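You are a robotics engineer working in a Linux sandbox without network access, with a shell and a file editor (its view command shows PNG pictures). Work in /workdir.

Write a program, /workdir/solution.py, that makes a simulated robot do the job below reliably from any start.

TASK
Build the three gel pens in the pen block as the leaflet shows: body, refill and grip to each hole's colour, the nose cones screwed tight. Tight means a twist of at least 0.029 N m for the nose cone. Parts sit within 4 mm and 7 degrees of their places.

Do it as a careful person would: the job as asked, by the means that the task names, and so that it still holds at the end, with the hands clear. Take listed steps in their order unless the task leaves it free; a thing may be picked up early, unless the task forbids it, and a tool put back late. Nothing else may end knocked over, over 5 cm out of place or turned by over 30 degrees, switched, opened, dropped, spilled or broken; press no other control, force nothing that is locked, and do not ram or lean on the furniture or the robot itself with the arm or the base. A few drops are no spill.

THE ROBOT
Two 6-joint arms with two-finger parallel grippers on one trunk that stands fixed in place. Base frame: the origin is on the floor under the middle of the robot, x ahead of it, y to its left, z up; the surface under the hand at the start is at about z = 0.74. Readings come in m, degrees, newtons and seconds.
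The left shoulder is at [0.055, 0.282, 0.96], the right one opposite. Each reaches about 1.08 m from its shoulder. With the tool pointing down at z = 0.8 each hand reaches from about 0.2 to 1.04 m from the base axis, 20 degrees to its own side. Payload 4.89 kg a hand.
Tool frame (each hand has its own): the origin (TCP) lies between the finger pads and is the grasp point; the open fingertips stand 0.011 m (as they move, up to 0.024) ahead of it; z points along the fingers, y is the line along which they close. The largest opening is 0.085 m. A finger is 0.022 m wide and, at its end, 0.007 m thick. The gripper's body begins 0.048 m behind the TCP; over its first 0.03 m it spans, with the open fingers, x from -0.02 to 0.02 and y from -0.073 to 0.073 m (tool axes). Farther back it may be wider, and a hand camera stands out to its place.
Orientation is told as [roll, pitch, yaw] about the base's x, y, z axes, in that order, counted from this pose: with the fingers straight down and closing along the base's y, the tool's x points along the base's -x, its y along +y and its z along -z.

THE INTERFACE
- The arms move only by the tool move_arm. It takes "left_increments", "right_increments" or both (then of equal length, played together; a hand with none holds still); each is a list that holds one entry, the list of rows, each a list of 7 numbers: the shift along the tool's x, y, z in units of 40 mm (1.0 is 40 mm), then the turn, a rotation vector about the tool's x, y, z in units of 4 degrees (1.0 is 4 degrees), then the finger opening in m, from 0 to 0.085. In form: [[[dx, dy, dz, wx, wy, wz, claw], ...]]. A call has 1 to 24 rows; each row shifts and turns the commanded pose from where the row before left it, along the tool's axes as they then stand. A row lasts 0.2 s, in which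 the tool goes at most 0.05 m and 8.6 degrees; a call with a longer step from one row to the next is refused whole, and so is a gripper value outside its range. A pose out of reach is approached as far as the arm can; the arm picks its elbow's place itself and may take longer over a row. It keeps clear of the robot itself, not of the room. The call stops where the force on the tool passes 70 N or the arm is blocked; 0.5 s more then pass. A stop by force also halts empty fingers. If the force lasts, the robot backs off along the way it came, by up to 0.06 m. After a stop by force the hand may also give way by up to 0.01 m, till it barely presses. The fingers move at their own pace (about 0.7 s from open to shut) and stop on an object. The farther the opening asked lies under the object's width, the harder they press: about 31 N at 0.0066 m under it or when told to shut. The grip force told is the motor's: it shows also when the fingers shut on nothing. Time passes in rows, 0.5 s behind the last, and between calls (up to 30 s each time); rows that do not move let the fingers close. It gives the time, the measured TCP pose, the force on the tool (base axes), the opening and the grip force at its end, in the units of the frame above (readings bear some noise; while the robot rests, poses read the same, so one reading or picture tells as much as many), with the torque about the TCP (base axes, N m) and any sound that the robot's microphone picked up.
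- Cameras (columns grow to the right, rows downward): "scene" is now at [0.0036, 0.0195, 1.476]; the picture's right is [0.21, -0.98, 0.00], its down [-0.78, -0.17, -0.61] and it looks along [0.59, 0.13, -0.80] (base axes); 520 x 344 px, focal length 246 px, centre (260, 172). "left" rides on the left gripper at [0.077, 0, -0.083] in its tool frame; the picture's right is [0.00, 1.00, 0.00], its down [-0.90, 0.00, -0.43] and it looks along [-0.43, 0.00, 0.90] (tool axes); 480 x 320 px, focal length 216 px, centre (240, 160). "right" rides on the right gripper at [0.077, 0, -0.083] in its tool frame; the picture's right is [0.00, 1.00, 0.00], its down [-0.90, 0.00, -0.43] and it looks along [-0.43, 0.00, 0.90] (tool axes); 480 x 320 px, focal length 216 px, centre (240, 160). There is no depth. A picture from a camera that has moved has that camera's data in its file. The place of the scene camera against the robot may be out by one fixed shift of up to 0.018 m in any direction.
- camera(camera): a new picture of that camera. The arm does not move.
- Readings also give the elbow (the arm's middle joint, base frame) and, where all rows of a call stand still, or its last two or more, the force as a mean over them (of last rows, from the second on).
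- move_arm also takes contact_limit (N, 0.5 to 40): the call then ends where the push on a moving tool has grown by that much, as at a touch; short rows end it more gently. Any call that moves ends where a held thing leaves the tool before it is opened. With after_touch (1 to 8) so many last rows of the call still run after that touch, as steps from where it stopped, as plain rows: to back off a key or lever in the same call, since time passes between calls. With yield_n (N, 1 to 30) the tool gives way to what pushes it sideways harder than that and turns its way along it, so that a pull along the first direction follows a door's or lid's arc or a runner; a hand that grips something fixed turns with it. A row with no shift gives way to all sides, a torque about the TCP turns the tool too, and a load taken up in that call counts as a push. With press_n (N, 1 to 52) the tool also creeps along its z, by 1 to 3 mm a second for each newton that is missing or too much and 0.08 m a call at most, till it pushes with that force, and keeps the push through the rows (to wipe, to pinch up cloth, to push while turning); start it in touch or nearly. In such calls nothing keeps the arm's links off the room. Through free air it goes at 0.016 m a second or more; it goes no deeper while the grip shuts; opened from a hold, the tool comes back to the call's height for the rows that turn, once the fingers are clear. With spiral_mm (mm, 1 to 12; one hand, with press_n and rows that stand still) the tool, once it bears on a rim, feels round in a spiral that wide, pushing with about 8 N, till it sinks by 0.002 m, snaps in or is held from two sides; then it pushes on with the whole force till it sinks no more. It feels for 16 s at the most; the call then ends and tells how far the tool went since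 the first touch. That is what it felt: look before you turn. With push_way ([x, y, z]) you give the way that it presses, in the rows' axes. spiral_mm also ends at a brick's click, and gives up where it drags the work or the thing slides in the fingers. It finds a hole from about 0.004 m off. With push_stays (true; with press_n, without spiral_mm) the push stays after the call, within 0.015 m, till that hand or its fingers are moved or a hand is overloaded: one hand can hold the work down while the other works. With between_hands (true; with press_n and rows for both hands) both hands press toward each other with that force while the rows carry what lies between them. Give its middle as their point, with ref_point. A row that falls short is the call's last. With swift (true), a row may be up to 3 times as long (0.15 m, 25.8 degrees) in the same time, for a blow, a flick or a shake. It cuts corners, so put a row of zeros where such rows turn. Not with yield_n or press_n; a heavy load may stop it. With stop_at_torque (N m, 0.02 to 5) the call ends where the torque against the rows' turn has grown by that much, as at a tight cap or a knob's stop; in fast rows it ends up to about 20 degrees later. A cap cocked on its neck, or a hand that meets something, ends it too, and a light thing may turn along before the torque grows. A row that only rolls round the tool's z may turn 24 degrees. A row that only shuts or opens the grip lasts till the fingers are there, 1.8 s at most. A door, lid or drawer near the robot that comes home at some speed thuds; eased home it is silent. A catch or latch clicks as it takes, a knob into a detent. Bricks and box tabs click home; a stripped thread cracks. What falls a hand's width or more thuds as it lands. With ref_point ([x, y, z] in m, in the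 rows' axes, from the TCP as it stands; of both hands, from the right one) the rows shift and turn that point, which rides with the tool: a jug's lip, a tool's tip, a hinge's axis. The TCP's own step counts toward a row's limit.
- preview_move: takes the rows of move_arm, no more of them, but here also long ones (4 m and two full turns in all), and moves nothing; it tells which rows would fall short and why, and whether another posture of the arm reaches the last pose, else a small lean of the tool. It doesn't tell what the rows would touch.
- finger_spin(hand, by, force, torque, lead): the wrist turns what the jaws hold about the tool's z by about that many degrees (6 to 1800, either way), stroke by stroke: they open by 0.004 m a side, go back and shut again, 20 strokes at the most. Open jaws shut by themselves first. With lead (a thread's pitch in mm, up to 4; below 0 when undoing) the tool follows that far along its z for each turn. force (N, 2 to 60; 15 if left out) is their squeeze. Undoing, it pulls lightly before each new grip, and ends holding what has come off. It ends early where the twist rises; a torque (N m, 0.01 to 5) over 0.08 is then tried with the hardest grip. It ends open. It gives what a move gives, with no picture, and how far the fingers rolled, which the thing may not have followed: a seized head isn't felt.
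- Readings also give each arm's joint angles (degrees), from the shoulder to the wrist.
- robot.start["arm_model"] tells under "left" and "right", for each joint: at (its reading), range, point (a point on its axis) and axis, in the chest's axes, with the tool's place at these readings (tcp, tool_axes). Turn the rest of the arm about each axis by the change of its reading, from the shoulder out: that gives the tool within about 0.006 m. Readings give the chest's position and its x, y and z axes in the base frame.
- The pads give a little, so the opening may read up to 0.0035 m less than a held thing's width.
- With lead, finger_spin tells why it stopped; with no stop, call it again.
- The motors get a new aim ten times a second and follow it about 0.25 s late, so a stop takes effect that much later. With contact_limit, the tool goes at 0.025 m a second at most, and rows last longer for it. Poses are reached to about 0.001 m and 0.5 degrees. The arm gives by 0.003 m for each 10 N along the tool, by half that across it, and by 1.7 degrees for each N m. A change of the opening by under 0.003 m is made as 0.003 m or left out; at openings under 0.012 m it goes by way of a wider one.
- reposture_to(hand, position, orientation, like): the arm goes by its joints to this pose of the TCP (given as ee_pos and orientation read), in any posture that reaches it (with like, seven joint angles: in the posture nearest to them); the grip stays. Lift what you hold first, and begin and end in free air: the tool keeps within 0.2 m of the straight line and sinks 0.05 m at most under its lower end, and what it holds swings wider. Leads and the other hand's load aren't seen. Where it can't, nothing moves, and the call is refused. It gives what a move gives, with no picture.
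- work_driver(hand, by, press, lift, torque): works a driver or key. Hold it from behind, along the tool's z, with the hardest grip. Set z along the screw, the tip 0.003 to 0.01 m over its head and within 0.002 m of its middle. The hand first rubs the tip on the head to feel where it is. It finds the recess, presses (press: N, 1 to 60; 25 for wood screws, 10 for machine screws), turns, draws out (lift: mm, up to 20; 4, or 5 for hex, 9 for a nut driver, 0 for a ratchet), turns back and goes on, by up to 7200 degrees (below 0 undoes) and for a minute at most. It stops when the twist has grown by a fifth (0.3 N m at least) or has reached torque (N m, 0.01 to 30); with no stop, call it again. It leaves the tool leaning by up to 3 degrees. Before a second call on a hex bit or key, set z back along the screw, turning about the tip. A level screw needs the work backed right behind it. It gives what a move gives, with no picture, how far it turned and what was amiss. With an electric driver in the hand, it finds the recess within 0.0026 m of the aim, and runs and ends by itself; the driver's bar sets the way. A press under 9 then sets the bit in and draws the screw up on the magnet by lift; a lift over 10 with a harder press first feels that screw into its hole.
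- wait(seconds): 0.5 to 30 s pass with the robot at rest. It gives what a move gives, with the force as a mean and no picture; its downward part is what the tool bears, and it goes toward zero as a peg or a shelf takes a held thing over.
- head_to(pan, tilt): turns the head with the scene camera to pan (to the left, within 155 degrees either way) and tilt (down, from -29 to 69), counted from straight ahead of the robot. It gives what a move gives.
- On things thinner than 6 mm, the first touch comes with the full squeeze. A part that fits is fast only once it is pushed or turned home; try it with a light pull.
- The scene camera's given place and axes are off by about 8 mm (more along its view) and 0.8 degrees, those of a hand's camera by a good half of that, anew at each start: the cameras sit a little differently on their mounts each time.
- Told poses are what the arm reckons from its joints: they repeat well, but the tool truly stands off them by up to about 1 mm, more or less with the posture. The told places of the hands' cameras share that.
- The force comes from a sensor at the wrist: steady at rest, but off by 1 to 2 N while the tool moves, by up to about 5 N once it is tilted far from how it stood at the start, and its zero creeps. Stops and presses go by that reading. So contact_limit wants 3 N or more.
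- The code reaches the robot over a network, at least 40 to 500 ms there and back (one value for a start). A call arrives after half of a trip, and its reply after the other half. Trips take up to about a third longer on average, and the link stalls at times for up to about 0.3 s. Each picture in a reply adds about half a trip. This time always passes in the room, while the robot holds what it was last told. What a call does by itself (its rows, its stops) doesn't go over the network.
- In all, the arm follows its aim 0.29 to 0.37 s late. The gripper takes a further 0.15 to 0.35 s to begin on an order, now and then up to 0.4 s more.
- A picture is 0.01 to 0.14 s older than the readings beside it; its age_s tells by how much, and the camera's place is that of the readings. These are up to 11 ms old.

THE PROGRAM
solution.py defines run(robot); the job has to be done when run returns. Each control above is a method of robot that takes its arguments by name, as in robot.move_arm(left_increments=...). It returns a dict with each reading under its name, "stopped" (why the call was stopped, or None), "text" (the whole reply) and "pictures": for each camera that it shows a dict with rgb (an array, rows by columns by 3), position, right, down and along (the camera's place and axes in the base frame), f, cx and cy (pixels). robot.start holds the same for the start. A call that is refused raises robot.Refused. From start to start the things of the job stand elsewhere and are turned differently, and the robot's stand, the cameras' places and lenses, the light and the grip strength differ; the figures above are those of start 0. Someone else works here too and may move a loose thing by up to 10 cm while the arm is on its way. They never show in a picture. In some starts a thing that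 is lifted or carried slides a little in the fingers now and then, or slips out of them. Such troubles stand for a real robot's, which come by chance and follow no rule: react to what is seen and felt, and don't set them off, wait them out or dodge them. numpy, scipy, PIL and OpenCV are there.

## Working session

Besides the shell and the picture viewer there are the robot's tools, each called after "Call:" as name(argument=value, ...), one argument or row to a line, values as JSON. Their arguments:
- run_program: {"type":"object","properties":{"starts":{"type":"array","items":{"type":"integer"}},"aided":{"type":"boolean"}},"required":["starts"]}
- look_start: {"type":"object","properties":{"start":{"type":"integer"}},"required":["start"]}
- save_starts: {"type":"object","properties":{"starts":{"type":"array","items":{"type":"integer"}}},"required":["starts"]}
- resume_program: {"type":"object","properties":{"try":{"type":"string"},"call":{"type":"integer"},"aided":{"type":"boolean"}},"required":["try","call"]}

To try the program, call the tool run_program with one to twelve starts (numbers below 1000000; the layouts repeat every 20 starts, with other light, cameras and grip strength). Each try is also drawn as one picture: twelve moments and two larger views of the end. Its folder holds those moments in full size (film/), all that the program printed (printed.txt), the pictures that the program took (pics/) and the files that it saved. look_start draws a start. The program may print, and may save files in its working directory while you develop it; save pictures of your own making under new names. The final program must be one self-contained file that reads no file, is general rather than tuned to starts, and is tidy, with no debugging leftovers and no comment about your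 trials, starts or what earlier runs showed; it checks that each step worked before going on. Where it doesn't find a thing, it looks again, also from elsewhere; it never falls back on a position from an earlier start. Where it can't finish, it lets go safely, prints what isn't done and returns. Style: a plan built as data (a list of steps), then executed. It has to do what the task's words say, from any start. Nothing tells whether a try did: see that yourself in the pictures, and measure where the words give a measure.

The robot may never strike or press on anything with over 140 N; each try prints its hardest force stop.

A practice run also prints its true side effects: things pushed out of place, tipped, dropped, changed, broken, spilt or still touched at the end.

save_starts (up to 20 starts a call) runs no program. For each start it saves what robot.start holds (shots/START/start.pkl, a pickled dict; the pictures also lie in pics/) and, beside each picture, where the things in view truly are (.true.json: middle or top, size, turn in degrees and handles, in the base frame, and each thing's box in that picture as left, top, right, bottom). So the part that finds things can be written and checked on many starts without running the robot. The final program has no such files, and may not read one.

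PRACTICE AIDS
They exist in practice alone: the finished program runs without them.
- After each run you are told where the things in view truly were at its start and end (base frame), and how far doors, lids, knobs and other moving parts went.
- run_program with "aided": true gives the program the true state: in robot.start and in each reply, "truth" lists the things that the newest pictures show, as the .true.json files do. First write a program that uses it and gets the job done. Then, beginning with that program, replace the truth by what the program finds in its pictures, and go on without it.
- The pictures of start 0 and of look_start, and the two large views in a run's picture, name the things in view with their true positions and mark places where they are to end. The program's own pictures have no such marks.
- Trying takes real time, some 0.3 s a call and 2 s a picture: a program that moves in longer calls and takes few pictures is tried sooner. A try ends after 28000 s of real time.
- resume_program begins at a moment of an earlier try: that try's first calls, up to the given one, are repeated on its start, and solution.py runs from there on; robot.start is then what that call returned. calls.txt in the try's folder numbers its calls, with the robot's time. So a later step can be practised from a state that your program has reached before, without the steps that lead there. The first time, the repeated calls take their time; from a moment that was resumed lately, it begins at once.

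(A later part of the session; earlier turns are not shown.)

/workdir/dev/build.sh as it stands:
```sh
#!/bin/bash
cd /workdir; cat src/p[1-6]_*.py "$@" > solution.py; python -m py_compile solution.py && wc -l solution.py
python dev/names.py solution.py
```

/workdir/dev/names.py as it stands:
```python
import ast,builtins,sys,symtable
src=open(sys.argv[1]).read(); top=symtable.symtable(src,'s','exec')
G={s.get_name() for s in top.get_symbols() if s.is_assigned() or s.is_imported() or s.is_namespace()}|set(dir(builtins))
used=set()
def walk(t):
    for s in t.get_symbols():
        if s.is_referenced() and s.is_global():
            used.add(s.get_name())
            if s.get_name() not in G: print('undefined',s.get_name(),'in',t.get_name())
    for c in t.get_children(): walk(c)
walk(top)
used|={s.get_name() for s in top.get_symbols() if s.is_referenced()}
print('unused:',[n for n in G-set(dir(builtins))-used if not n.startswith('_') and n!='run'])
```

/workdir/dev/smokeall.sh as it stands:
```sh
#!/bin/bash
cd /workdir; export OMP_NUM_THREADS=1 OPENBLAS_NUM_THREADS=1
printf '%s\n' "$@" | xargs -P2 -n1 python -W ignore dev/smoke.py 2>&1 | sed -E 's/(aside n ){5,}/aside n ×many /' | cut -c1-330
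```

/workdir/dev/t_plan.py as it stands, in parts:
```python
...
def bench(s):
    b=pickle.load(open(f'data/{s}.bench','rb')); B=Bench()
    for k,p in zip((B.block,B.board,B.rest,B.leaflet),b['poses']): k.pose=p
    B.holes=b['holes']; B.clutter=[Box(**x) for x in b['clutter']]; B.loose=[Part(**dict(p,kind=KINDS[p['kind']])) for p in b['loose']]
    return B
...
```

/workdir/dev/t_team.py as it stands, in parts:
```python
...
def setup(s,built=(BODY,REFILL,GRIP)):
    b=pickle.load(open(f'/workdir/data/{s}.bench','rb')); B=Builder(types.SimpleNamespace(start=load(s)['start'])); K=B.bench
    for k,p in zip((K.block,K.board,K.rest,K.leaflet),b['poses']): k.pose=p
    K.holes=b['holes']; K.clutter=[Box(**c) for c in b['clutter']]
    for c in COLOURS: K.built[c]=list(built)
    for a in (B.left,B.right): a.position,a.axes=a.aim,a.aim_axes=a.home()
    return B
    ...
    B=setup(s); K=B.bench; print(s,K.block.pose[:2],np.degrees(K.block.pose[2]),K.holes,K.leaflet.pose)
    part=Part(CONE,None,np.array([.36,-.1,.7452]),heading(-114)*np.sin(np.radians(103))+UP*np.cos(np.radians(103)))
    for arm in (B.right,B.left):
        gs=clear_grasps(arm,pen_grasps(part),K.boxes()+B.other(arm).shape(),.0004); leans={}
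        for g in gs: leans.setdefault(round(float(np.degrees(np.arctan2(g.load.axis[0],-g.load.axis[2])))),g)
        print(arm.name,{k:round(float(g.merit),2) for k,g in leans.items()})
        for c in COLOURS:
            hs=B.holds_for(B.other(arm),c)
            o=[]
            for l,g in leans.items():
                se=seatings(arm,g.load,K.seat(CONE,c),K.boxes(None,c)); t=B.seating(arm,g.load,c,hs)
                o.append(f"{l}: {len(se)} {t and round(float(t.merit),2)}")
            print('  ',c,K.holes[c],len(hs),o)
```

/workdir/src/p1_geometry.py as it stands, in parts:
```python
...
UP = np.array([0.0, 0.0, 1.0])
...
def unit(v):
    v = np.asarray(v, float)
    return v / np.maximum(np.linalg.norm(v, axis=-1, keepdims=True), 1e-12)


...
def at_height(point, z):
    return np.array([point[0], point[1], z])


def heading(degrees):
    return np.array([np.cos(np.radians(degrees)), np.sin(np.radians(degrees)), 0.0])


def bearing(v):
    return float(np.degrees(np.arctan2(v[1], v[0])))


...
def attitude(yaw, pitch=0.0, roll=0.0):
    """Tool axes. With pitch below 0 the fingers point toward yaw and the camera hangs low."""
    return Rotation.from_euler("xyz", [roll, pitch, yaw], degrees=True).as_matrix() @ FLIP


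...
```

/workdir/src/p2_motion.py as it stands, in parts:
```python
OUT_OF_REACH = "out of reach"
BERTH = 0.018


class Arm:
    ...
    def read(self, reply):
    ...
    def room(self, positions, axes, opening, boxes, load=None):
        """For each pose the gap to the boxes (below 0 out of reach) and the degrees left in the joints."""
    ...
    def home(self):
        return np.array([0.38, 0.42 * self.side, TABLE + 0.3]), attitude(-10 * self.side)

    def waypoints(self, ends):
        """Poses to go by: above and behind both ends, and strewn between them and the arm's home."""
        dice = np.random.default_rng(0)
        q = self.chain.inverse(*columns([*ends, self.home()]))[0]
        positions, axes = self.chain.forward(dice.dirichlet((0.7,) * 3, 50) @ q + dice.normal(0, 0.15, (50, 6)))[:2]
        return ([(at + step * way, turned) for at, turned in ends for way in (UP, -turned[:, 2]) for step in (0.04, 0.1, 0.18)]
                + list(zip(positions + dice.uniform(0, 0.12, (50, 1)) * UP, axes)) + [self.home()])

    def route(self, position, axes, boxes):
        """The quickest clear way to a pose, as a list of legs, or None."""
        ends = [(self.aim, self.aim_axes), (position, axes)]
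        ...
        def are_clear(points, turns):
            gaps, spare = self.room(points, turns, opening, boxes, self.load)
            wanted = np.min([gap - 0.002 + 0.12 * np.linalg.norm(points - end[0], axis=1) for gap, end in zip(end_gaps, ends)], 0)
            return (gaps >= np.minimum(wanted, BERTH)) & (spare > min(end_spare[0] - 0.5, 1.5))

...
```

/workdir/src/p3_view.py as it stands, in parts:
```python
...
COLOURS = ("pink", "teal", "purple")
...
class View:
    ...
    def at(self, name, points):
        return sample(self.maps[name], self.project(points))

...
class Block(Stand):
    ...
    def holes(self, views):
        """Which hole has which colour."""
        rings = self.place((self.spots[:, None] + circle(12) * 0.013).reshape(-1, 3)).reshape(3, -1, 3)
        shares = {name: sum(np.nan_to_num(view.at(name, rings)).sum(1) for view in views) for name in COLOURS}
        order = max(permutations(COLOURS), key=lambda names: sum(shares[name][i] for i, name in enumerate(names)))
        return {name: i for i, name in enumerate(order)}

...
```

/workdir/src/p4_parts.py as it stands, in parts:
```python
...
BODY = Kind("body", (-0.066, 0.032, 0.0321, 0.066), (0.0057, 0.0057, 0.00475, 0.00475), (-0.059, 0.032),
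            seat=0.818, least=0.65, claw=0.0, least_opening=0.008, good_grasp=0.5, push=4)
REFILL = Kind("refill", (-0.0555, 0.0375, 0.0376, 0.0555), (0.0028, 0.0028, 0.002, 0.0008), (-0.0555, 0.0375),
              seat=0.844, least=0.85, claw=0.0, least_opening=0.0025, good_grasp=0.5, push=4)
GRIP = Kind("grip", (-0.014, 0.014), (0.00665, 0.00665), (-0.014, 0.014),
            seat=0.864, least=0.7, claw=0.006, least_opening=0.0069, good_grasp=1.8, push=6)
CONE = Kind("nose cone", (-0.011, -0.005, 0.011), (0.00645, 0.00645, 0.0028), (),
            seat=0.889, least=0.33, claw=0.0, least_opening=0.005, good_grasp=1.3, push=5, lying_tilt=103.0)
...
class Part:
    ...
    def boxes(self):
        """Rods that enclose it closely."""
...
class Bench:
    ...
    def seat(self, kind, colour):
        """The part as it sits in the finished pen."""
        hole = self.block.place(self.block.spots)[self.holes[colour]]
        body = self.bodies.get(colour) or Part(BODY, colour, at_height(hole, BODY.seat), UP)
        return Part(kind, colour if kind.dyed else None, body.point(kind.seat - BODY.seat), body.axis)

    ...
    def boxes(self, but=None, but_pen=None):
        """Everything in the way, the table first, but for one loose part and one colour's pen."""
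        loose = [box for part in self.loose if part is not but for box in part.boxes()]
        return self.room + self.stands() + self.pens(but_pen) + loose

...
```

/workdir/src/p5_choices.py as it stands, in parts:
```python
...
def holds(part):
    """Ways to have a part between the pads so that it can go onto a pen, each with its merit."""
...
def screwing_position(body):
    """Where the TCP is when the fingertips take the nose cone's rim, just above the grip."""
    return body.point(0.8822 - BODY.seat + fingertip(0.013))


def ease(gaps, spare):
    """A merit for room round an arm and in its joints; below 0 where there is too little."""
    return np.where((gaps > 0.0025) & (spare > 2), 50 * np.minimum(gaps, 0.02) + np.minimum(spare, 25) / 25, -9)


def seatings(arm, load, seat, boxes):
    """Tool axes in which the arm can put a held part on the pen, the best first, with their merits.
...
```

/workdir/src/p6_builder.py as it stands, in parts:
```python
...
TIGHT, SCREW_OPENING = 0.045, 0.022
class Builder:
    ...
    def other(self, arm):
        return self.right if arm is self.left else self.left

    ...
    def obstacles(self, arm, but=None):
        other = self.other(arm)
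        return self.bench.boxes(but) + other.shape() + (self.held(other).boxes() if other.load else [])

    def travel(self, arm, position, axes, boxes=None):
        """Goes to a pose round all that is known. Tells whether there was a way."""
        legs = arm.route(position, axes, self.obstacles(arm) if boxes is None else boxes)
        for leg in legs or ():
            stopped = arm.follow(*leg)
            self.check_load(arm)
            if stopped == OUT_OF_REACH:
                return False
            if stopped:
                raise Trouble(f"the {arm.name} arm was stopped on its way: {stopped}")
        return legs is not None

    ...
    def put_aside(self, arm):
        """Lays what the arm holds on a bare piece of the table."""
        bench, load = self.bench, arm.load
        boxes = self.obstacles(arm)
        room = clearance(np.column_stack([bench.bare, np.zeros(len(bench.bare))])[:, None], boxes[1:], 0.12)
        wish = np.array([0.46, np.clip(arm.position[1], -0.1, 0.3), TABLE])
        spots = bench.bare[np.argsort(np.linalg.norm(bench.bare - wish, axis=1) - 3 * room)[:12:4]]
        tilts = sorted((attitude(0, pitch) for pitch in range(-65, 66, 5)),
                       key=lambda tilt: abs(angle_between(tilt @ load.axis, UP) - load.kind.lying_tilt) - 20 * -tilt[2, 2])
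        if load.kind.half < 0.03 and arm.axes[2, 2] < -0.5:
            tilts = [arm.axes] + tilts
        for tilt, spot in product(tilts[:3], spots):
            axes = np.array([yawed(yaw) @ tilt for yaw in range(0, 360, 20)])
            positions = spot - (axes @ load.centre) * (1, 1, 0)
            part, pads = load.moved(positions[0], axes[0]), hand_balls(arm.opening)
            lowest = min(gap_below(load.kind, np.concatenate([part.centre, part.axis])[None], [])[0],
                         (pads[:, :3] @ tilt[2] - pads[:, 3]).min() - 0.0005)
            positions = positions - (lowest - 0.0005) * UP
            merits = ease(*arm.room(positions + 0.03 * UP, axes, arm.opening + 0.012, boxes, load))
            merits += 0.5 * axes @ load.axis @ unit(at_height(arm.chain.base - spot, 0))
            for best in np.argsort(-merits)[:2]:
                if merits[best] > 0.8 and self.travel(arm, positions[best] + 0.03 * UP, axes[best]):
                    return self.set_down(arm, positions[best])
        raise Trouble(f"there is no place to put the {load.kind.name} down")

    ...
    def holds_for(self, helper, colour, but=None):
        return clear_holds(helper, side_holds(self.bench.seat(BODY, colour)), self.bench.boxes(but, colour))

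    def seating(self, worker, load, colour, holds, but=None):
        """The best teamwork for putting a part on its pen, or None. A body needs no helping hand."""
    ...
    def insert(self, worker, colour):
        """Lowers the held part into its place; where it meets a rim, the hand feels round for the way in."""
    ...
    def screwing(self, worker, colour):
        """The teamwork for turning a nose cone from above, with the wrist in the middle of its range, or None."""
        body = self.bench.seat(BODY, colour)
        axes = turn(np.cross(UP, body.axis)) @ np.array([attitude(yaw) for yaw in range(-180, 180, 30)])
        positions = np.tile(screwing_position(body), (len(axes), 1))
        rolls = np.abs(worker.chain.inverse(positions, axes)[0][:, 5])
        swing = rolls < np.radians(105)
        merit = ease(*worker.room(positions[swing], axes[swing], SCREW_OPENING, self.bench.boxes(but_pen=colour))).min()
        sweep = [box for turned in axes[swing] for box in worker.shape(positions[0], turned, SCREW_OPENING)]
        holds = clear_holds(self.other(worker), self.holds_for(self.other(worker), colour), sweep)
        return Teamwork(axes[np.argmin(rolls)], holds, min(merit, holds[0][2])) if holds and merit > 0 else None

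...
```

```bash
cd /workdir; export OMP_NUM_THREADS=1 OPENBLAS_NUM_THREADS=1; python - <<'E'
import re
s=open('dev/t_team.py').read()
i=s.index("    part=Part(CONE")
s=s[:i]+'''    part=Part(CONE,None,np.array([.36,-.1,.7452]),heading(-114)*np.sin(np.radians(103))+UP*np.cos(np.radians(103)))
    leans={}
    for load,m in sorted(holds(part),key=lambda h:-h[1]): leans.setdefault(round(float(np.degrees(np.arctan2(load.axis[0],-load.axis[2])))),load)
    for arm in (B.right,B.left):
        for c in COLOURS:
            hs=B.holds_for(B.other(arm),c)
            o=[]
            for l in (-75,-60,-45,45,60,75):
                se=seatings(arm,leans[l],K.seat(CONE,c),K.boxes(None,c)); t=B.seating(arm,leans[l],c,hs)
                o.append(f"{l}: {len(se)} {t and round(float(t.merit),2)}")
            print('  ',arm.name,c,K.holes[c],len(hs),' | '.join(o))
'''
open('dev/t_team.py','w').write(s)
E
python dev/t_team.py 20 21 22 26; sed -n '/== screw .*purple/,$p' /tmp/smoke/27/log.txt | head
```

```text
20 [0.489 0.162] 67.65368541126828 {'purple': 0, 'teal': 1, 'pink': 2} [ 0.688  0.253 -0.183]
   right pink 2 98 -75: 0 None | -60: 1 1.44 | -45: 8 1.93 | 45: 7 1.93 | 60: 4 1.44 | 75: 0 None
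   right teal 1 6 -75: 1 0.35 | -60: 2 0.98 | -45: 9 1.5 | 45: 8 1.5 | 60: 5 1.42 | 75: 1 0.35
   right purple 0 115 -75: 6 1.92 | -60: 11 2.0 | -45: 16 1.99 | 45: 15 2.0 | 60: 10 2.0 | 75: 4 1.54
   left pink 2 4 -75: 6 1.17 | -60: 13 None | -45: 20 1.56 | 45: 21 1.56 | 60: 14 1.24 | 75: 5 1.17
   left teal 1 4 -75: 2 0.99 | -60: 3 0.98 | -45: 19 1.45 | 45: 19 1.45 | 60: 9 1.12 | 75: 3 0.8
   left purple 0 104 -75: 6 1.65 | -60: 10 1.78 | -45: 20 2.0 | 45: 22 2.0 | 60: 13 2.0 | 75: 4 1.69
[561 p0 1792s] == screw ['purple'] cpu 112
[563 p0 1798s] !!! screw purple: there is no clear way for the right arm
screw the purple pen's nose cone tight: there is no clear way for the right arm
[563 p0 1798s] == clear_hands [] cpu 119
[566 p0 1807s] == screw ['purple'] cpu 119
[567 p0 1808s] !!! screw purple: there is no clear way for the right arm
screw the purple pen's nose cone tight: there is no clear way for the right arm
[567 p0 1808s] == clear_hands [] cpu 126
[567 p0 1808s] == screw ['purple'] cpu 126
[568 p0 1810s] !!! screw purple: there is no clear way for the right armTraceback (most recent call last):
  File "/workdir/dev/t_team.py", line 14, in <module>
    B=setup(s); K=B.bench; print(s,K.block.pose[:2],np.degrees(K.block.pose[2]),K.holes,K.leaflet.pose)
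  File "/workdir/dev/t_team.py", line 6, in setup
    b=pickle.load(open(f'/workdir/data/{s}.bench','rb')); B=Builder(types.SimpleNamespace(start=load(s)['start'])); K=B.bench
                                                                                                ~~~~^^^
TypeError: 'Part' object is not callable
```

```bash
cd /workdir; export OMP_NUM_THREADS=1 OPENBLAS_NUM_THREADS=1; python - <<'E'
import sys; sys.path.insert(0,'dev'); from ed import *
sub(P6,'''            merits += 0.5 * axes @ load.axis @ unit(at_height(arm.chain.base - spot, 0))
''','''            retakes = np.array([attitude(bearing(-axis), -45) for axis in axes @ load.axis])
            merits += ease(*arm.room(spot + 0.012 * UP - 0.03 * retakes[:, :, 2], retakes, 0.026, boxes[1:])).clip(0)
''')
sub(P6,"if merits[best] > 0.8 and self.travel","if merits[best] > 1.5 and self.travel")
sub('dev/t_team.py',"for load,m in sorted(holds(part),key=lambda h:-h[1]): leans.setdefault(round(float(np.degrees(np.arctan2(load.axis[0],-load.axis[2])))),load)","for ld,m in sorted(holds(part),key=lambda h:-h[1]): leans.setdefault(round(float(np.degrees(np.arctan2(ld.axis[0],-ld.axis[2])))),ld)")
E
cat > /tmp/d4.py <<'E'
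exec(open('/workdir/dev/t_team.py').read().split("if __name__")[0])
for s in range(20,40):
  B=setup(s,(BODY,REFILL,GRIP,CONE));K=B.bench; o=[]
  for c in COLOURS:
    for arm in (B.right,B.left):
        t=B.screwing(arm,c)
        if t is None: o.append('----'); continue
        p=screwing_position(K.seat(BODY,c))+.03*UP; arm.claw=.022
        r=arm.route(p,t.axes,B.obstacles(arm))
        o.append(f"{t.merit:.1f}/{len(t.holds)}{'' if r else '!%.3f'%arm.room(p[None],t.axes[None],.022,B.obstacles(arm))[0][0]}")
  print(s,K.block.pose[:2],round(np.degrees(K.block.pose[2])),o,flush=True)
E
python /tmp/d4.py
```

```text
20 [0.489 0.162] 68 ['1.9/23', '----', '0.8/1', '1.3/1', '1.6/8', '2.0/34']
21 [0.545 0.144] 55 ['2.0/28', '----', '1.4/7', '----', '1.8/14', '2.0/23']
22 [0.529 0.193] 117 ['1.1/5', '2.0/21', '1.1/10', '1.4/4', '1.8/33', '1.2/1']
23 [0.587 0.152] 5 ['1.6/12', '1.5/6', '1.2/9', '1.3/4', '1.7/27', '2.0/21']
24 [0.584 0.187] 2 ['2.0/17', '1.5/13', '1.2/10', '1.4/7', '1.7/27', '2.0/17']
25 [0.535 0.168] 132 ['1.6/13', '2.0/29', '1.4/10', '1.7/7', '2.0/37', '1.5/5']
26 [0.59  0.144] 76 ['2.0/10', '2.0/20', '1.6/7', '----', '2.0/31', '----']
27 [0.647 0.174] 48 ['2.0/18', '2.0/30', '1.7/7', '1.1/2', '1.3/26!0.015', '0.4/1']
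28 [0.61  0.132] 49 ['2.0/24', '----', '1.7/7', '1.2/3', '2.0/16', '2.0/26']
29 [0.607 0.14 ] 12 ['1.6/16', '1.5/10', '1.1/8', '1.2/8', '1.8/24', '2.0/25']
30 [0.511 0.121] 128 ['2.0/30', '1.6/4', '1.5/6', '1.6/6', '1.4/3', '2.0/21']
31 [0.589 0.068] 10 ['2.0/23', '1.6/12', '1.3/8', '1.2/10', '1.9/25', '2.0/27']
32 [0.535 0.13 ] 2 ['1.6/13', '1.5/15', '1.2/9', '1.4/9', '1.5/18', '2.0/20']
33 [0.616 0.128] 4 ['1.9/26', '2.0/22', '1.2/5', '1.4/6', '1.6/10', '1.6/11']
34 [0.622 0.259] 138 ['1.2/38', '1.7/6', '1.4/8', '1.7/7', '1.4/4', '2.0/14']
35 [0.515 0.142] 96 ['1.9/30', '----', '1.4/7', '----', '1.5/6', '2.0/24']
36 [0.516 0.165] -2 ['1.5/15', '2.0/16', '1.2/9', '1.5/7', '1.6/11', '1.6/17']
37 [0.515 0.295] 11 ['1.2/12', '2.0/14', '1.2/11', '1.5/8', '1.1/17', '1.5/13']
38 [0.561 0.223] 140 ['1.6/9', '1.7/11', '1.5/10', '1.7/6', '1.6/33', '1.7/5']
39 [0.529 0.139] 97 ['2.0/29', '----', '1.4/8', '1.2/1', '1.5/8', '2.0/29']
```

```bash
cd /workdir; export OMP_NUM_THREADS=1 OPENBLAS_NUM_THREADS=1; cat > /tmp/d4.py <<'E'
exec(open('/workdir/dev/t_team.py').read().split("if __name__")[0])
B=setup(27,(BODY,REFILL,GRIP,CONE));K=B.bench; arm=B.right; c='purple'; print(K.leaflet.pose)
t=B.screwing(arm,c); p=screwing_position(K.seat(BODY,c))+.03*UP; arm.claw=.022; boxes=B.obstacles(arm)
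print(p,bearing(-t.axes[:,0]))
for dz in (0,.04,.1,.18):
    gg=[arm.room((p+dz*UP)[None],t.axes[None],.022,[b])[0][0] for b in boxes]; j=int(np.argmin(gg)); print(dz,gg[j],j,len(boxes),boxes[j].centre)
leg=arm.leg(arm.home(),(p,t.axes)); print(arm.room(*leg,.022,boxes)[0])
E
python /tmp/d4.py
```

```text
[ 0.816  0.211 -0.063]
[0.684 0.215 0.937] 29.999999999999996
0 0.01480838801695691 46 71 [0.684 0.215 0.893]
0.04 -1.0 0 71 [0.5  0.   0.37]
0.1 -1.0 0 71 [0.5  0.   0.37]
0.18 -1.0 0 71 [0.5  0.   0.37]
[0.045 0.05  0.05  0.05  0.05  0.05  0.05  0.05  0.05  0.05  0.05  0.05  0.05  0.05  0.05  0.05  0.05  0.05  0.05  0.05  0.05  0.05  0.046 0.034 0.028 0.025 0.02  0.018 0.018 0.013 0.015]
```

```bash
cd /workdir; export OMP_NUM_THREADS=1 OPENBLAS_NUM_THREADS=1; python - <<'E'
import sys; sys.path.insert(0,'dev'); from ed import *
sub(P2,'BERTH = 0.018\n','')
sub(P2,'''        return ([(at + step * way, turned) for at, turned in ends for way in (UP, -turned[:, 2]) for step in (0.04, 0.1, 0.18)]
                + list(zip(positions + dice.uniform(0, 0.12, (50, 1)) * UP, axes)) + [self.home()])

    def route(self, position, axes, boxes):
        """The quickest clear way to a pose, as a list of legs, or None."""''','''        near = [(at + step * way, turned) for at, turned in ends for step in (0.04, 0.1, 0.18)
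                for way in (UP, -turned[:, 2], unit(at_height(self.chain.base, at[2] + 0.2) - at))]
        return near + list(zip(positions + dice.uniform(0, 0.12, (50, 1)) * UP, axes)) + [self.home()]

    def route(self, position, axes, boxes, berth):
        """The quickest way to a pose that gives the boxes a berth, as a list of legs, or None."""''')
sub(P2,"np.minimum(wanted, BERTH)","np.minimum(wanted, berth)")
sub(P6,'''        legs = arm.route(position, axes, self.obstacles(arm) if boxes is None else boxes)
''','''        boxes = self.obstacles(arm) if boxes is None else boxes
        legs = arm.route(position, axes, boxes, 0.018) or arm.route(position, axes, boxes, 0.008)
''')
sub(P6,'''        merit = ease(*worker.room(positions[swing], axes[swing], SCREW_OPENING, self.bench.boxes(but_pen=colour))).min()
''','''        boxes = self.bench.boxes(but_pen=colour)
        merit = min(ease(*worker.room(positions[swing] + lift * UP, axes[swing], SCREW_OPENING, boxes)).min() for lift in (0, 0.03))
''')
E
timeout 575 dev/smokeall.sh 20 21 22 26 27 28 29 30
```

```text
21 t 1977 calls 604 pics 145 cpu 110 aside n aside n aside n | All three pens are built.
20 t 2005 calls 606 pics 139 cpu 130 aside n aside n | All three pens are built.
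22 t 1935 calls 582 pics 133 cpu 124 aside n | All three pens are built.
26 t 1754 calls 540 pics 127 cpu 107 aside g aside n aside n | !!! mount nose cone purple: not in data / Not done: put a nose cone on the purple pen; screw the purple pen's nose cone tight
27 t 1996 calls 608 pics 139 cpu 102 aside n aside n | All three pens are built.
28 t 2073 calls 627 pics 148 cpu 132 aside g aside n aside n aside n | All three pens are built.
29 t 2003 calls 601 pics 133 cpu 96 aside n | All three pens are built.
30 t 1909 calls 574 pics 133 cpu 109 aside n | All three pens are built.
```

```bash
cd /workdir; dev/build.sh dev/debug.py; (dev/smokeall.sh 31 32 33 34 35 36 37 38 39 > /tmp/s3.txt 2>&1 &)
```

```text
1949 solution.py
unused: []
```

Call:
run_program(
  starts=[0,1,2,3,4,5,6,7],
  aided=true,
)

```text
start 0: the program ran to its end; ended at 2356 s after 817 calls; force stops 0; side effects: none; picture: runs/024_start0/film.png
truly, at the start (base frame, m): pen block middle [0.489, 0.162, 0.761], turned -112.0 degrees; gel pen body middle [0.537, 0.38, 0.766], turned -162.0 degrees; gel refill middle [0.608, -0.149, 0.808], turned 94.0 degrees; pen grip middle [0.603, -0.022, 0.754], turned 124.0 degrees; gel pen body middle [0.58, 0.393, 0.766], turned -162.0 degrees; gel refill middle [0.601, -0.059, 0.808], turned 94.0 degrees; pen grip middle [0.574, -0.059, 0.764], turned 90.0 degrees; gel pen body middle [0.494, 0.366, 0.766], turned -162.0 degrees; gel refill middle [0.605, -0.104, 0.808], turned 94.0 degrees; pen grip middle [0.559, -0.199, 0.746], turned -11.0 degrees; nose cone middle [0.526, -0.037, 0.755], turned 128.0 degrees; nose cone middle [0.53, -0.111, 0.755], turned -178.0 degrees; nose cone middle [0.573, -0.124, 0.755], turned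 -53.0 degrees; pen rest middle [0.536, 0.38, 0.752], turned -72.0 degrees; gel pen leaflet middle [0.78, 0.237, 0.873], turned -101.0 degrees; pen parts board middle [0.555, -0.108, 0.76], turned -86.0 degrees
truly, at the end (base frame, m): pen block middle [0.44, 0.144, 0.761], turned -112.0 degrees; gel pen body middle [0.537, 0.38, 0.766], turned -162.0 degrees; gel pen body middle [0.58, 0.393, 0.766], turned -162.0 degrees; gel refill middle [0.601, -0.059, 0.808], turned 94.0 degrees; pen grip middle [0.574, -0.059, 0.764], turned 90.0 degrees; gel pen body middle [0.494, 0.366, 0.766], turned -162.0 degrees; pen grip middle [0.559, -0.199, 0.746], turned -11.0 degrees; nose cone middle [0.526, -0.037, 0.755], turned 128.0 degrees; nose cone middle [0.53, -0.111, 0.755], turned -178.0 degrees; pen rest middle [0.536, 0.38, 0.752], turned -72.0 degrees
4 troubles; Not done: put in the pink body; put in the teal body; put in the purple body; put in the pink refill; put in the teal re ; last: mount body purple

start 1: the program ran to its end; ended at 2928 s after 911 calls; force stops 0; side effects: none; picture: runs/024_start1/film.png
truly, at the start (base frame, m): pen block middle [0.545, 0.144, 0.761], turned -125.0 degrees; gel pen body middle [0.541, 0.402, 0.766], turned -153.0 degrees; gel refill middle [0.596, -0.126, 0.808], turned 94.0 degrees; pen grip middle [0.629, -0.085, 0.754], turned 114.0 degrees; gel pen body middle [0.582, 0.422, 0.766], turned -153.0 degrees; gel refill middle [0.591, -0.036, 0.808], turned 94.0 degrees; pen grip middle [0.529, -0.138, 0.764], turned 141.0 degrees; gel pen body middle [0.501, 0.382, 0.766], turned -153.0 degrees; gel refill middle [0.593, -0.081, 0.808], turned 94.0 degrees; pen grip middle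 [0.564, -0.089, 0.764], turned 124.0 degrees; nose cone middle [0.562, -0.132, 0.755], turned -15.0 degrees; nose cone middle [0.537, -0.024, 0.755], turned -25.0 degrees; nose cone middle [0.497, -0.017, 0.755], turned -105.0 degrees; gel pen leaflet middle [0.771, 0.131, 0.873], turned -93.0 degrees; pen rest middle [0.541, 0.402, 0.752], turned -63.0 degrees; pen parts board middle [0.543, -0.084, 0.76], turned -86.0 degrees
truly, at the end (base frame, m): pen block middle [0.546, 0.14, 0.761], turned -124.0 degrees; gel pen body middle [0.576, 0.185, 0.818], turned -117.0 degrees; pen grip middle [0.576, 0.186, 0.864], turned 174.0 degrees; gel pen body middle [0.546, 0.139, 0.818], turned 5.0 degrees; pen grip middle [0.546, 0.139, 0.864], turned 146.0 degrees; gel pen body middle [0.515, 0.095, 0.818], turned -9.0 degrees; pen grip middle [0.515, 0.095, 0.864], turned 117.0 degrees; nose cone middle [0.546, 0.139, 0.889], turned -175.0 degrees; nose cone middle [0.515, 0.095, 0.889], turned 68.0 degrees; nose cone middle [0.576, 0.185, 0.889], turned 151.0 degrees; pen rest middle [0.541, 0.402, 0.752], turned -63.0 degrees
2 troubles; All three pens are built. ; last: screw purple

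start 2: the program ran to its end; ended at 2948 s after 1091 calls; force stops 0; side effects: none; picture: runs/024_start2/film.png
truly, at the start (base frame, m): pen block middle [0.529, 0.193, 0.761], turned 117.0 degrees; gel pen body middle [0.534, 0.408, 0.766], turned -176.0 degrees; gel refill middle [0.599, -0.074, 0.808], turned 92.0 degrees; pen grip middle [0.629, -0.095, 0.754], turned 164.0 degrees; gel pen body middle [0.579, 0.411, 0.766], turned -176.0 degrees; gel refill middle [0.596, 0.015, 0.808], turned 92.0 degrees; pen grip middle [0.573, 0.03, 0.764], turned -97.0 degrees; gel pen body middle [0.489, 0.406, 0.766], turned -176.0 degrees; gel refill middle [0.597, -0.03, 0.808], turned 92.0 degrees; pen grip middle [0.564, -0.001, 0.764], turned -78.0 degrees; nose cone middle [0.524, -0.119, 0.745], turned -29.0 degrees; nose cone middle [0.513, -0.008, 0.755], turned 31.0 degrees; nose cone middle [0.465, -0.023, 0.745], turned 97.0 degrees; folded purple t-shirt middle [0.73, -0.28, 0.771], turned -89.0 degrees; folded purple t-shirt middle [0.74, -0.276, 0.75], turned -91.0 degrees; pen parts board middle [0.547, -0.031, 0.76], turned -88.0 degrees
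truly, at the end (base frame, m): pen block middle [0.531, 0.192, 0.761], turned 118.0 degrees; gel pen body middle [0.558, 0.143, 0.818], turned -14.0 degrees; gel pen body middle [0.531, 0.192, 0.818], turned -123.0 degrees; pen grip middle [0.531, 0.192, 0.864], turned 36.0 degrees; gel pen body middle [0.506, 0.24, 0.818], turned 23.0 degrees; pen grip middle [0.506, 0.24, 0.864], turned 23.0 degrees; nose cone middle [0.506, 0.24, 0.889], turned -124.0 degrees; nose cone middle [0.531, 0.192, 0.889], turned 85.0 degrees; pen rest middle [0.534, 0.409, 0.752], turned -86.0 degrees
6 troubles; Not done: screw the pink pen's nose cone tight ; last: screw purple

start 3: the program ran to its end; ended at 2442 s after 832 calls; force stops 0; side effects: none; picture: runs/024_start3/film.png
truly, at the start (base frame, m): pen block middle [0.587, 0.152, 0.761], turned -175.0 degrees; gel pen body middle [0.564, 0.37, 0.766], turned -167.0 degrees; gel refill middle [0.662, -0.09, 0.808], turned 101.0 degrees; pen grip middle [0.554, -0.1, 0.762], turned 71.0 degrees; gel pen body middle [0.608, 0.381, 0.766], turned -167.0 degrees; gel refill middle [0.644, -0.002, 0.808], turned 101.0 degrees; pen grip middle [0.537, -0.043, 0.764], turned -67.0 degrees; gel pen body middle [0.52, 0.36, 0.766], turned -167.0 degrees; gel refill middle [0.653, -0.046, 0.808], turned 101.0 degrees; pen grip middle [0.682, -0.041, 0.754], turned 129.0 degrees; nose cone middle [0.587, 0.068, 0.745], turned -155.0 degrees; nose cone middle [0.609, -0.071, 0.755], turned -38.0 degrees; nose cone middle [0.514, -0.016, 0.745], turned 101.0 degrees; pen parts board middle [0.604, -0.056, 0.76], turned -79.0 degrees; pen rest middle [0.564, 0.37, 0.752], turned -77.0 degrees; gel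 pen leaflet middle [0.833, 0.179, 0.873], turned -87.0 degrees
truly, at the end (base frame, m): pen block middle [0.587, 0.153, 0.761], turned -176.0 degrees; gel pen body middle [0.641, 0.157, 0.818], turned -29.0 degrees; pen grip middle [0.641, 0.157, 0.864], turned -94.0 degrees; gel pen body middle [0.586, 0.153, 0.818], turned 1.0 degrees; pen grip middle [0.586, 0.153, 0.864], turned -75.0 degrees; gel pen body middle [0.532, 0.148, 0.818], turned 17.0 degrees; pen grip middle [0.532, 0.148, 0.864], turned 126.0 degrees; nose cone middle [0.641, 0.157, 0.889], turned -17.0 degrees; nose cone middle [0.586, 0.153, 0.889], turned 142.0 degrees; nose cone middle [0.532, 0.148, 0.889], turned 94.0 degrees; pen rest middle [0.564, 0.37, 0.752], turned -77.0 degrees
2 troubles; All three pens are built. ; last: screw purple

start 4: the program ran to its end; ended at 3602 s after 1363 calls; force stops 0; side effects: none; picture: runs/024_start4/film.png
truly, at the start (base frame, m): pen block middle [0.584, 0.187, 0.761], turned -178.0 degrees; gel pen body middle [0.535, 0.378, 0.766], turned -160.0 degrees; gel refill middle [0.671, -0.125, 0.808], turned 97.0 degrees; pen grip middle [0.625, -0.054, 0.764], turned -155.0 degrees; gel pen body middle [0.577, 0.393, 0.766], turned -160.0 degrees; gel refill middle [0.659, -0.036, 0.808], turned 97.0 degrees; pen grip middle [0.613, -0.002, 0.754], turned -140.0 degrees; gel pen body middle [0.492, 0.362, 0.766], turned -160.0 degrees; gel refill middle [0.665, -0.08, 0.808], turned 97.0 degrees; pen grip middle [0.521, -0.056, 0.754], turned 69.0 degrees; nose cone middle [0.582, -0.085, 0.755], turned -7.0 degrees; nose cone middle [0.718, -0.164, 0.745], turned -11.0 degrees; nose cone middle [0.562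, 0.007, 0.745], turned -100.0 degrees; pen rest middle [0.534, 0.378, 0.752], turned -70.0 degrees; pen parts board middle [0.615, -0.087, 0.76], turned -83.0 degrees; folded purple t-shirt middle [0.78, -0.33, 0.771], turned -89.0 degrees
truly, at the end (base frame, m): pen block middle [0.58, 0.187, 0.761], turned -178.0 degrees; gel pen body middle [0.635, 0.189, 0.818], turned -112.0 degrees; pen grip middle [0.635, 0.189, 0.864], turned -149.0 degrees; gel pen body middle [0.58, 0.187, 0.818], turned 20.0 degrees; pen grip middle [0.58, 0.187, 0.864], turned -53.0 degrees; gel pen body middle [0.526, 0.185, 0.818], turned -4.0 degrees; pen grip middle [0.526, 0.185, 0.864], turned 68.0 degrees; nose cone middle [0.635, 0.189, 0.889], turned 8.0 degrees; nose cone middle [0.58, 0.187, 0.892], turned -122.0 degrees; pen parts board middle [0.615, -0.087, 0.76], turned -83.0 degrees; gel pen leaflet middle [0.866, 0.083, 0.873], turned -81.0 degrees; folded purple t-shirt middle [0.78, -0.33, 0.771], turned -89.0 degrees; pen rest middle [0.534, 0.378, 0.752], turned -70.0 degrees; folded purple t-shirt middle [0.79, -0.326, 0.75], turned -91.0 degrees
16 troubles; <run_path>._Cut ; last: mount nose cone purple

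start 5: the program ran to its end; ended at 3358 s after 1124 calls; force stops 0; side effects: none; picture: runs/024_start5/film.png
truly, at the start (base frame, m): pen block middle [0.535, 0.168, 0.761], turned 132.0 degrees; gel pen body middle [0.603, 0.4, 0.766], turned 162.0 degrees; gel refill middle [0.646, -0.142, 0.808], turned 84.0 degrees; pen grip middle [0.621, -0.11, 0.764], turned -129.0 degrees; gel pen body middle [0.646, 0.386, 0.766], turned 162.0 degrees; gel refill middle [0.656, -0.052, 0.808], turned 84.0 degrees; pen grip middle [0.532, -0.03, 0.754], turned -59.0 degrees; gel pen body middle [0.56, 0.415, 0.766], turned 162.0 degrees; gel refill middle [0.651, -0.097, 0.808], turned 84.0 degrees; pen grip middle [0.601, -0.018, 0.764], turned -51.0 degrees; nose cone middle [0.599, -0.077, 0.755], turned -33.0 degrees; nose cone middle [0.639, -0.208, 0.745], turned -130.0 degrees; nose cone middle [0.598, -0.176, 0.749], turned 165.0 degrees; folded purple t-shirt middle [0.78, -0.329, 0.771], turned -89.0 degrees; folded purple t-shirt middle [0.79, -0.325, 0.75], turned -91.0 degrees; pen parts board middle [0.601, -0.091, 0.76], turned -96.0 degrees
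truly, at the end (base frame, m): pen block middle [0.532, 0.171, 0.761], turned 132.0 degrees; gel pen body middle [0.569, 0.13, 0.818], turned -94.0 degrees; pen grip middle [0.57, 0.13, 0.864], turned -127.0 degrees; gel pen body middle [0.532, 0.172, 0.818], turned -121.0 degrees; pen grip middle [0.532, 0.172, 0.864], turned -87.0 degrees; gel pen body middle [0.495, 0.213, 0.818], turned -119.0 degrees; pen grip middle [0.496, 0.213, 0.864], turned 173.0 degrees; nose cone middle [0.532, 0.172, 0.889], turned 70.0 degrees; nose cone middle [0.57, 0.13, 0.889], turned -177.0 degrees; nose cone middle [0.495, 0.213, 0.889], turned -163.0 degrees; pen rest middle [0.603, 0.401, 0.752], turned -108.0 degrees
8 troubles; All three pens are built. ; last: screw purple

start 6: the program ran to its end; ended at 2770 s after 961 calls; force stops 0; side effects: none; picture: runs/024_start6/film.png
truly, at the start (base frame, m): pen block middle [0.59, 0.144, 0.761], turned 76.0 degrees; gel pen body middle [0.54, 0.358, 0.766], turned 156.0 degrees; gel refill middle [0.602, -0.104, 0.808], turned 93.0 degrees; pen grip middle [0.517, 0.009, 0.764], turned -122.0 degrees; gel pen body middle [0.581, 0.34, 0.766], turned 156.0 degrees; gel refill middle [0.598, -0.014, 0.808], turned 93.0 degrees; pen grip middle [0.626, -0.07, 0.754], turned -35.0 degrees; gel pen body middle [0.499, 0.376, 0.766], turned 156.0 degrees; gel refill middle [0.6, -0.059, 0.808], turned 93.0 degrees; pen grip middle [0.498, -0.166, 0.746], turned -174.0 degrees; nose cone middle [0.624, -0.03, 0.75], turned 93.0 degrees; nose cone middle [0.457, -0.056, 0.745], turned -20.0 degrees; nose cone middle [0.561, -0.144, 0.75], turned 155.0 degrees; pen rest middle [0.54, 0.359, 0.752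], turned -114.0 degrees; folded purple t-shirt middle [0.73, -0.33, 0.771], turned -89.0 degrees; folded purple t-shirt middle [0.74, -0.326, 0.75], turned -91.0 degrees
truly, at the end (base frame, m): pen block middle [0.587, 0.144, 0.761], turned 78.0 degrees; gel pen body middle [0.575, 0.09, 0.818], turned -7.0 degrees; pen grip middle [0.576, 0.09, 0.864], turned 174.0 degrees; gel pen body middle [0.587, 0.143, 0.818], turned -16.0 degrees; pen grip middle [0.587, 0.143, 0.864], turned 19.0 degrees; gel pen body middle [0.599, 0.198, 0.818], turned -126.0 degrees; pen grip middle [0.599, 0.198, 0.864], turned 41.0 degrees; nose cone middle [0.599, 0.198, 0.889], turned 90.0 degrees; nose cone middle [0.575, 0.09, 0.889], turned -81.0 degrees; nose cone middle [0.587, 0.143, 0.889], turned -176.0 degrees; pen rest middle [0.54, 0.358, 0.752], turned -114.0 degrees
2 troubles; All three pens are built. ; last: screw purple

start 7: the program ran to its end; ended at 2885 s after 973 calls; force stops 0; side effects: none; picture: runs/024_start7/film.png
truly, at the start (base frame, m): pen block middle [0.647, 0.173, 0.761], turned 48.0 degrees; gel pen body middle [0.589, 0.384, 0.766], turned 171.0 degrees; gel refill middle [0.707, -0.093, 0.808], turned 85.0 degrees; pen grip middle [0.609, 0.061, 0.746], turned 173.0 degrees; gel pen body middle [0.633, 0.377, 0.766], turned 171.0 degrees; gel refill middle [0.715, -0.003, 0.808], turned 85.0 degrees; pen grip middle [0.623, -0.133, 0.746], turned -3.0 degrees; gel pen body middle [0.545, 0.392, 0.766], turned 171.0 degrees; gel refill middle [0.711, -0.048, 0.808], turned 85.0 degrees; pen grip middle [0.609, -0.072, 0.764], turned 0.0 degrees; nose cone middle [0.69, 0.016, 0.755], turned -169.0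 degrees; nose cone middle [0.58, -0.046, 0.745], turned -136.0 degrees; nose cone middle [0.66, 0.04, 0.75], turned 175.0 degrees; pen rest middle [0.589, 0.385, 0.752], turned -99.0 degrees; pen parts board middle [0.661, -0.044, 0.76], turned -95.0 degrees; gel pen leaflet middle [0.909, 0.203, 0.873], turned -94.0 degrees
truly, at the end (base frame, m): pen block middle [0.647, 0.175, 0.761], turned 48.0 degrees; gel pen body middle [0.61, 0.134, 0.818], turned 0.0 degrees; pen grip middle [0.61, 0.134, 0.864], turned 75.0 degrees; gel pen body middle [0.647, 0.174, 0.818], turned -114.0 degrees; pen grip middle [0.646, 0.174, 0.864], turned -152.0 degrees; gel pen body middle [0.684, 0.216, 0.818], turned -132.0 degrees; pen grip middle [0.684, 0.216, 0.864], turned 124.0 degrees; nose cone middle [0.61, 0.134, 0.889], turned -36.0 degrees; nose cone middle [0.684, 0.215, 0.889], turned 20.0 degrees; nose cone middle [0.647, 0.174, 0.889], turned 163.0 degrees; pen rest middle [0.59, 0.385, 0.752], turned -99.0 degrees
6 troubles; All three pens are built. ; last: screw purple
```

```bash
cd /workdir; cat /tmp/s3.txt; for s in 0 1 2 3 4 5 6 7; do echo "--- $s"; grep -n -E '!!!|Trying again|moved [0-9]|search' runs/024_start$s/log.txt | grep -v held | cut -c1-150; done
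```

```text
32 t 2009 calls 612 pics 145 cpu 123 aside n aside n aside n | All three pens are built.
31 t 2147 calls 637 pics 145 cpu 134 aside n aside n aside n | All three pens are built.
33 t 2001 calls 607 pics 139 cpu 101 aside n aside n | All three pens are built.
34 t 1886 calls 571 pics 133 cpu 98 aside n | All three pens are built.
35 t 2126 calls 645 pics 145 cpu 153 aside g aside g aside n aside n | All three pens are built.
36 t 2902 calls 927 pics 255 cpu 230 aside n ×many | !!! mount nose cone purple: the nose cone does not come to lie well / Traceback (most recent call last): /   File "src", line 314, in follow /   File "src", line 295, in play /   File "<string>", line 15, in call / _Cut
37 t 1956 calls 593 pics 139 cpu 102 aside n aside n | All three pens are built.
38 t 2082 calls 635 pics 145 cpu 90 aside n aside n aside n | All three pens are built.
39 t 2045 calls 614 pics 139 cpu 87 aside n aside n | All three pens are built.
--- 0
7:[53 p22 124s]   parts board moved 20
10:[67 p27 179s]   pen rest moved 28
13:[69 p27 194s]  search body pink
14:[82 p32 223s]   pen rest moved 13
16:[89 p35 248s]   pen rest moved 5
17:[89 p35 248s]  search body pink
18:[100 p40 275s]   pen rest moved 12
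22:[125 p50 351s]   pen block moved 12
26:[166 p65 463s]   pen block moved 12
30:[193 p75 549s]   pen block moved 4
38:[289 p110 843s]   pen rest moved 7
40:[289 p110 843s] !!! mount body pink: no body is to be found
44:[290 p110 858s]  search body teal
45:[304 p115 895s]   pen rest moved 7
48:[323 p123 949s]   pen rest moved 5
49:[323 p123 949s]  search body teal
50:[334 p128 971s]   pen rest moved 7
52:[346 p133 1005s]   pen rest moved 5
54:[353 p136 1026s]   pen rest moved 4
55:[353 p136 1026s]  search body teal
56:[364 p141 1048s]   pen rest moved 8
58:[376 p146 1082s]   pen rest moved 6
60:[383 p149 1102s]   pen rest moved 3
61:[383 p149 1102s]  search body teal
62:[394 p154 1124s]   pen rest moved 8
64:[406 p159 1158s]   pen rest moved 6
66:[413 p162 1178s]   pen rest moved 6
67:[413 p162 1178s] !!! mount body teal: the body keeps escaping a close look
71:[414 p162 1186s]  search body teal
72:[426 p167 1214s]   pen rest moved 8
74:[438 p172 1247s]   pen rest moved 17
77:[451 p177 1289s]   pen block moved 13
82:[492 p192 1399s]   pen block moved 10
86:[519 p202 1477s]   pen block moved 4
94:[615 p237 1755s]   pen rest moved 14
96:[615 p237 1755s] !!! mount body teal: no body is to be found
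100:[616 p237 1766s]  search body purple
101:[628 p242 1794s]   pen rest moved 6
103:[640 p247 1827s]   pen rest moved 14
106:[653 p252 1870s]   pen block moved 14
111:[694 p267 1983s]   pen block moved 11
115:[721 p277 2062s]   pen block moved 4
123:[816 p312 2344s]   pen rest moved 14
125:[816 p312 2344s] !!! mount body purple: no body is to be found
--- 1
7:[54 p22 166s]   parts board moved 4
10:[66 p27 215s]   pen rest moved 7
49:[231 p62 715s]   parts board moved 3
139:[592 p126 1844s]   parts board moved 3
156:[650 p137 2019s] !!! mount nose cone teal: the teal body is not seen in its hole
164:[668 p141 2074s] !!! screw teal: the nose cone cannot be reached from above
--- 2
7:[56 p22 136s]   parts board moved 13
10:[72 p27 191s]   pen rest moved 15
92:Trying again: the grip does not go in
120:[494 p108 1249s] !!! mount nose cone pink: the nose cone slipped out of the right hand
149:[598 p121 1593s] !!! screw pink: the nose cone does not come tight
167:[690 p123 1809s] !!! screw pink: the nose cone does not come tight
185:[782 p125 2026s] !!! screw pink: the nose cone does not come tight
214:[893 p138 2378s] !!! screw teal: the nose cone does not come tight
225:[936 p142 2473s]  search nose cone purple
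244:[1039 p169 2755s]   pen block moved 3
--- 3
7:[55 p22 152s]   parts board moved 4
10:[69 p27 202s]   pen rest moved 8
37:[177 p51 502s]   pen block moved 4
60:[280 p70 774s]   parts board moved 4
81:Trying again: the grip does not go in
89:Trying again: the grip does not go in
--- 4
7:[54 p22 137s]   parts board moved 10
10:[66 p27 182s]   pen rest moved 10
138:[574 p118 1518s] !!! screw pink: the nose cone does not come tight
167:[713 p131 1868s] !!! mount nose cone teal: the nose cone slipped out of the left hand
186:Trying again: the nose cone does not go in
193:Trying again: the nose cone does not go in
200:[826 p152 2180s] !!! mount nose cone teal: the nose cone does not go in
208:Trying again: the teal body is not seen in its hole
209:Trying again: the teal body is not seen in its hole
216:[906 p173 2369s] !!! mount nose cone teal: the nose cone does not go in
224:[942 p179 2467s] !!! mount nose cone teal: the nose cone slipped out of the left hand
228:[943 p179 2472s]  search nose cone teal
239:Trying again: the nose cone does not go in
246:Trying again: the nose cone does not go in
253:[1030 p199 2693s] !!! mount nose cone teal: the nose cone does not go in
268:Trying again: the nose cone does not go in
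275:Trying again: the nose cone does not go in
282:[1130 p220 2941s] !!! mount nose cone teal: the nose cone does not go in
296:[1201 p235 3148s] !!! mount nose cone purple: the nose cone slipped out of the left hand
300:[1208 p235 3168s]  search nose cone purple
307:[1313 p277 3454s]  search nose cone purple
--- 5
7:[52 p22 143s]   parts board moved 32
10:[66 p27 196s]   pen rest moved 26
13:[75 p30 226s]   pen rest moved 6
22:Trying again: the body does not go in
28:Trying again: the body does not go in
34:[124 p39 379s] !!! mount body pink: the body does not go in
43:[161 p48 493s]   pen block moved 3
49:[180 p53 540s]   pen rest moved 19
77:[323 p85 909s]   parts board moved 3
88:[369 p93 1032s]   parts board moved 3
111:Trying again: the grip does not go in
119:Trying again: the grip does not go in
127:[480 p110 1332s] !!! mount grip pink: the grip does not go in
204:[776 p161 2236s] !!! mount nose cone teal: the fingers met something on the way to the nose cone
212:[800 p167 2306s] !!! mount nose cone teal: the nose cone slipped out of the left hand
249:[943 p188 2771s]  search nose cone purple
--- 6
7:[54 p22 140s]   parts board moved 10
10:[69 p27 191s]   pen rest moved 10
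27:[142 p43 373s] !!! mount body teal: the teal body is not seen in its hole
31:[152 p45 400s] !!! mount body teal: the teal body is not seen in its hole
67:[300 p74 799s]   parts board moved 3
189:[818 p166 2333s]   parts board moved 3
211:[906 p183 2565s]   pen block moved 3
--- 7
7:[54 p22 150s]   parts board moved 6
10:[67 p27 202s]   pen rest moved 8
57:[288 p70 803s]   parts board moved 3
68:[338 p78 942s]   parts board moved 3
87:Trying again: the grip cannot be put on as it lies in the hand
88:Trying again: the grip cannot be put on as it lies in the hand
89:[400 p89 1119s] !!! mount grip teal: the grip cannot be put on as it lies in the hand
169:[717 p143 2055s] !!! mount nose cone teal: the teal body is not seen in its hole
188:[794 p147 2334s] !!! screw teal: the nose cone does not come tight
199:[856 p157 2496s]   parts board moved 3
215:[898 p164 2619s] !!! screw purple: the nose cone cannot be reached from above
```

```bash
cd /workdir; head -30 runs/024_start0/log.txt | cut -c1-220; ls runs/024_start0 | head -20
```

```text
[0 p0 0s] == lay_out [] cpu 1
[3 p1 6s] == calibrate ['left'] cpu 6
[21 p9 51s]   rings 0.28 n8 [486.3 173.7] bias [0.  0.  0.6]
[22 p9 55s] == calibrate ['right'] cpu 9
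[38 p17 82s]   rings 0.19 n8 [440.1 144. ] bias [0.  0.  0.8]
[39 p17 88s] == take_stock ['board'] cpu 12
[53 p22 124s]   parts board moved 20
[53 p22 124s]  survey [ 570.5 -119.9]: pib 0.00, teb 0.00, pub 0.00, pir 1.23, ter 1.11, pur 1.17, pig 1.23, teg 1.23, pug 1.58, n 0.57, n 0.57, n 0.56
[54 p22 143s] == take_stock ['rest'] cpu 28
[67 p27 179s]   pen rest moved 28
[67 p27 179s]  survey [554.8 377.1]: pir 1.23, ter 1.11, pur 1.17, pig 1.23, teg 1.23, pug 1.58, n 0.57, n 0.57, n 0.56
[69 p27 194s] == mount ['body', 'pink'] cpu 38
[69 p27 194s]  search body pink
[82 p32 223s]   pen rest moved 13
[82 p32 223s]  survey [529.7 388.7]: pir 1.23, ter 1.11, pur 1.17, pig 1.23, teg 1.23, pug 1.58, n 0.57, n 0.57, n 0.56, pib 0.68, pub 0.69
[89 p35 248s]   pen rest moved 5
[89 p35 248s]  search body pink
[100 p40 275s]   pen rest moved 12
[100 p40 275s]  survey [539.8 385.5]: pir 1.23, ter 1.11, pur 1.17, pig 1.23, teg 1.23, pug 1.58, n 0.57, n 0.57, n 0.56
[111 p45 311s]  survey [535.3 393.9]: pir 1.23, ter 1.11, pur 1.17, pig 1.23, teg 1.23, pug 1.58, n 0.57, n 0.57, n 0.56
[125 p50 351s]   rings 1.67 n5 [446.6 136.3] bias [0.  0.  0.6]
[125 p50 351s]   pen block moved 12
[125 p50 351s]  survey [440.1 144. ]: pir 1.23, ter 1.11, pur 1.17, pig 1.23, teg 1.23, pug 1.58, n 0.57, n 0.57, n 0.56
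[140 p55 396s]  survey [633.6 -56.4]: pir 1.23, pug 1.58, n 0.57, n 0.57, n 0.56, ter 1.00, pur 1.16, pig 1.31, teg 1.10
[155 p60 438s]  survey [ 639.4 -146.2]: pug 1.58, n 0.57, n 0.57, n 0.56, ter 1.00, pig 1.31, teg 1.10, pir 1.21, pur 1.07
[166 p65 463s]   pen block moved 12
[166 p65 463s]  survey [420.  50.]: pug 1.58, n 0.57, n 0.56, ter 1.00, pig 1.31, teg 1.10, pir 1.21, pur 1.07, n 0.51
[180 p70 502s]  survey [ 420. -170.]: ter 1.00, pig 1.31, teg 1.10, pir 1.21, pur 1.07, n 0.51, pug 1.28, n 0.64, n 0.47
[193 p75 549s]   rings 0.81 n5 [441.5 141. ] bias [0.  0.  0.6]
[193 p75 549s]   pen block moved 4
calls.txt
film
film.png
log.txt
looks.pkl
pics
printed.txt
solution.py
```

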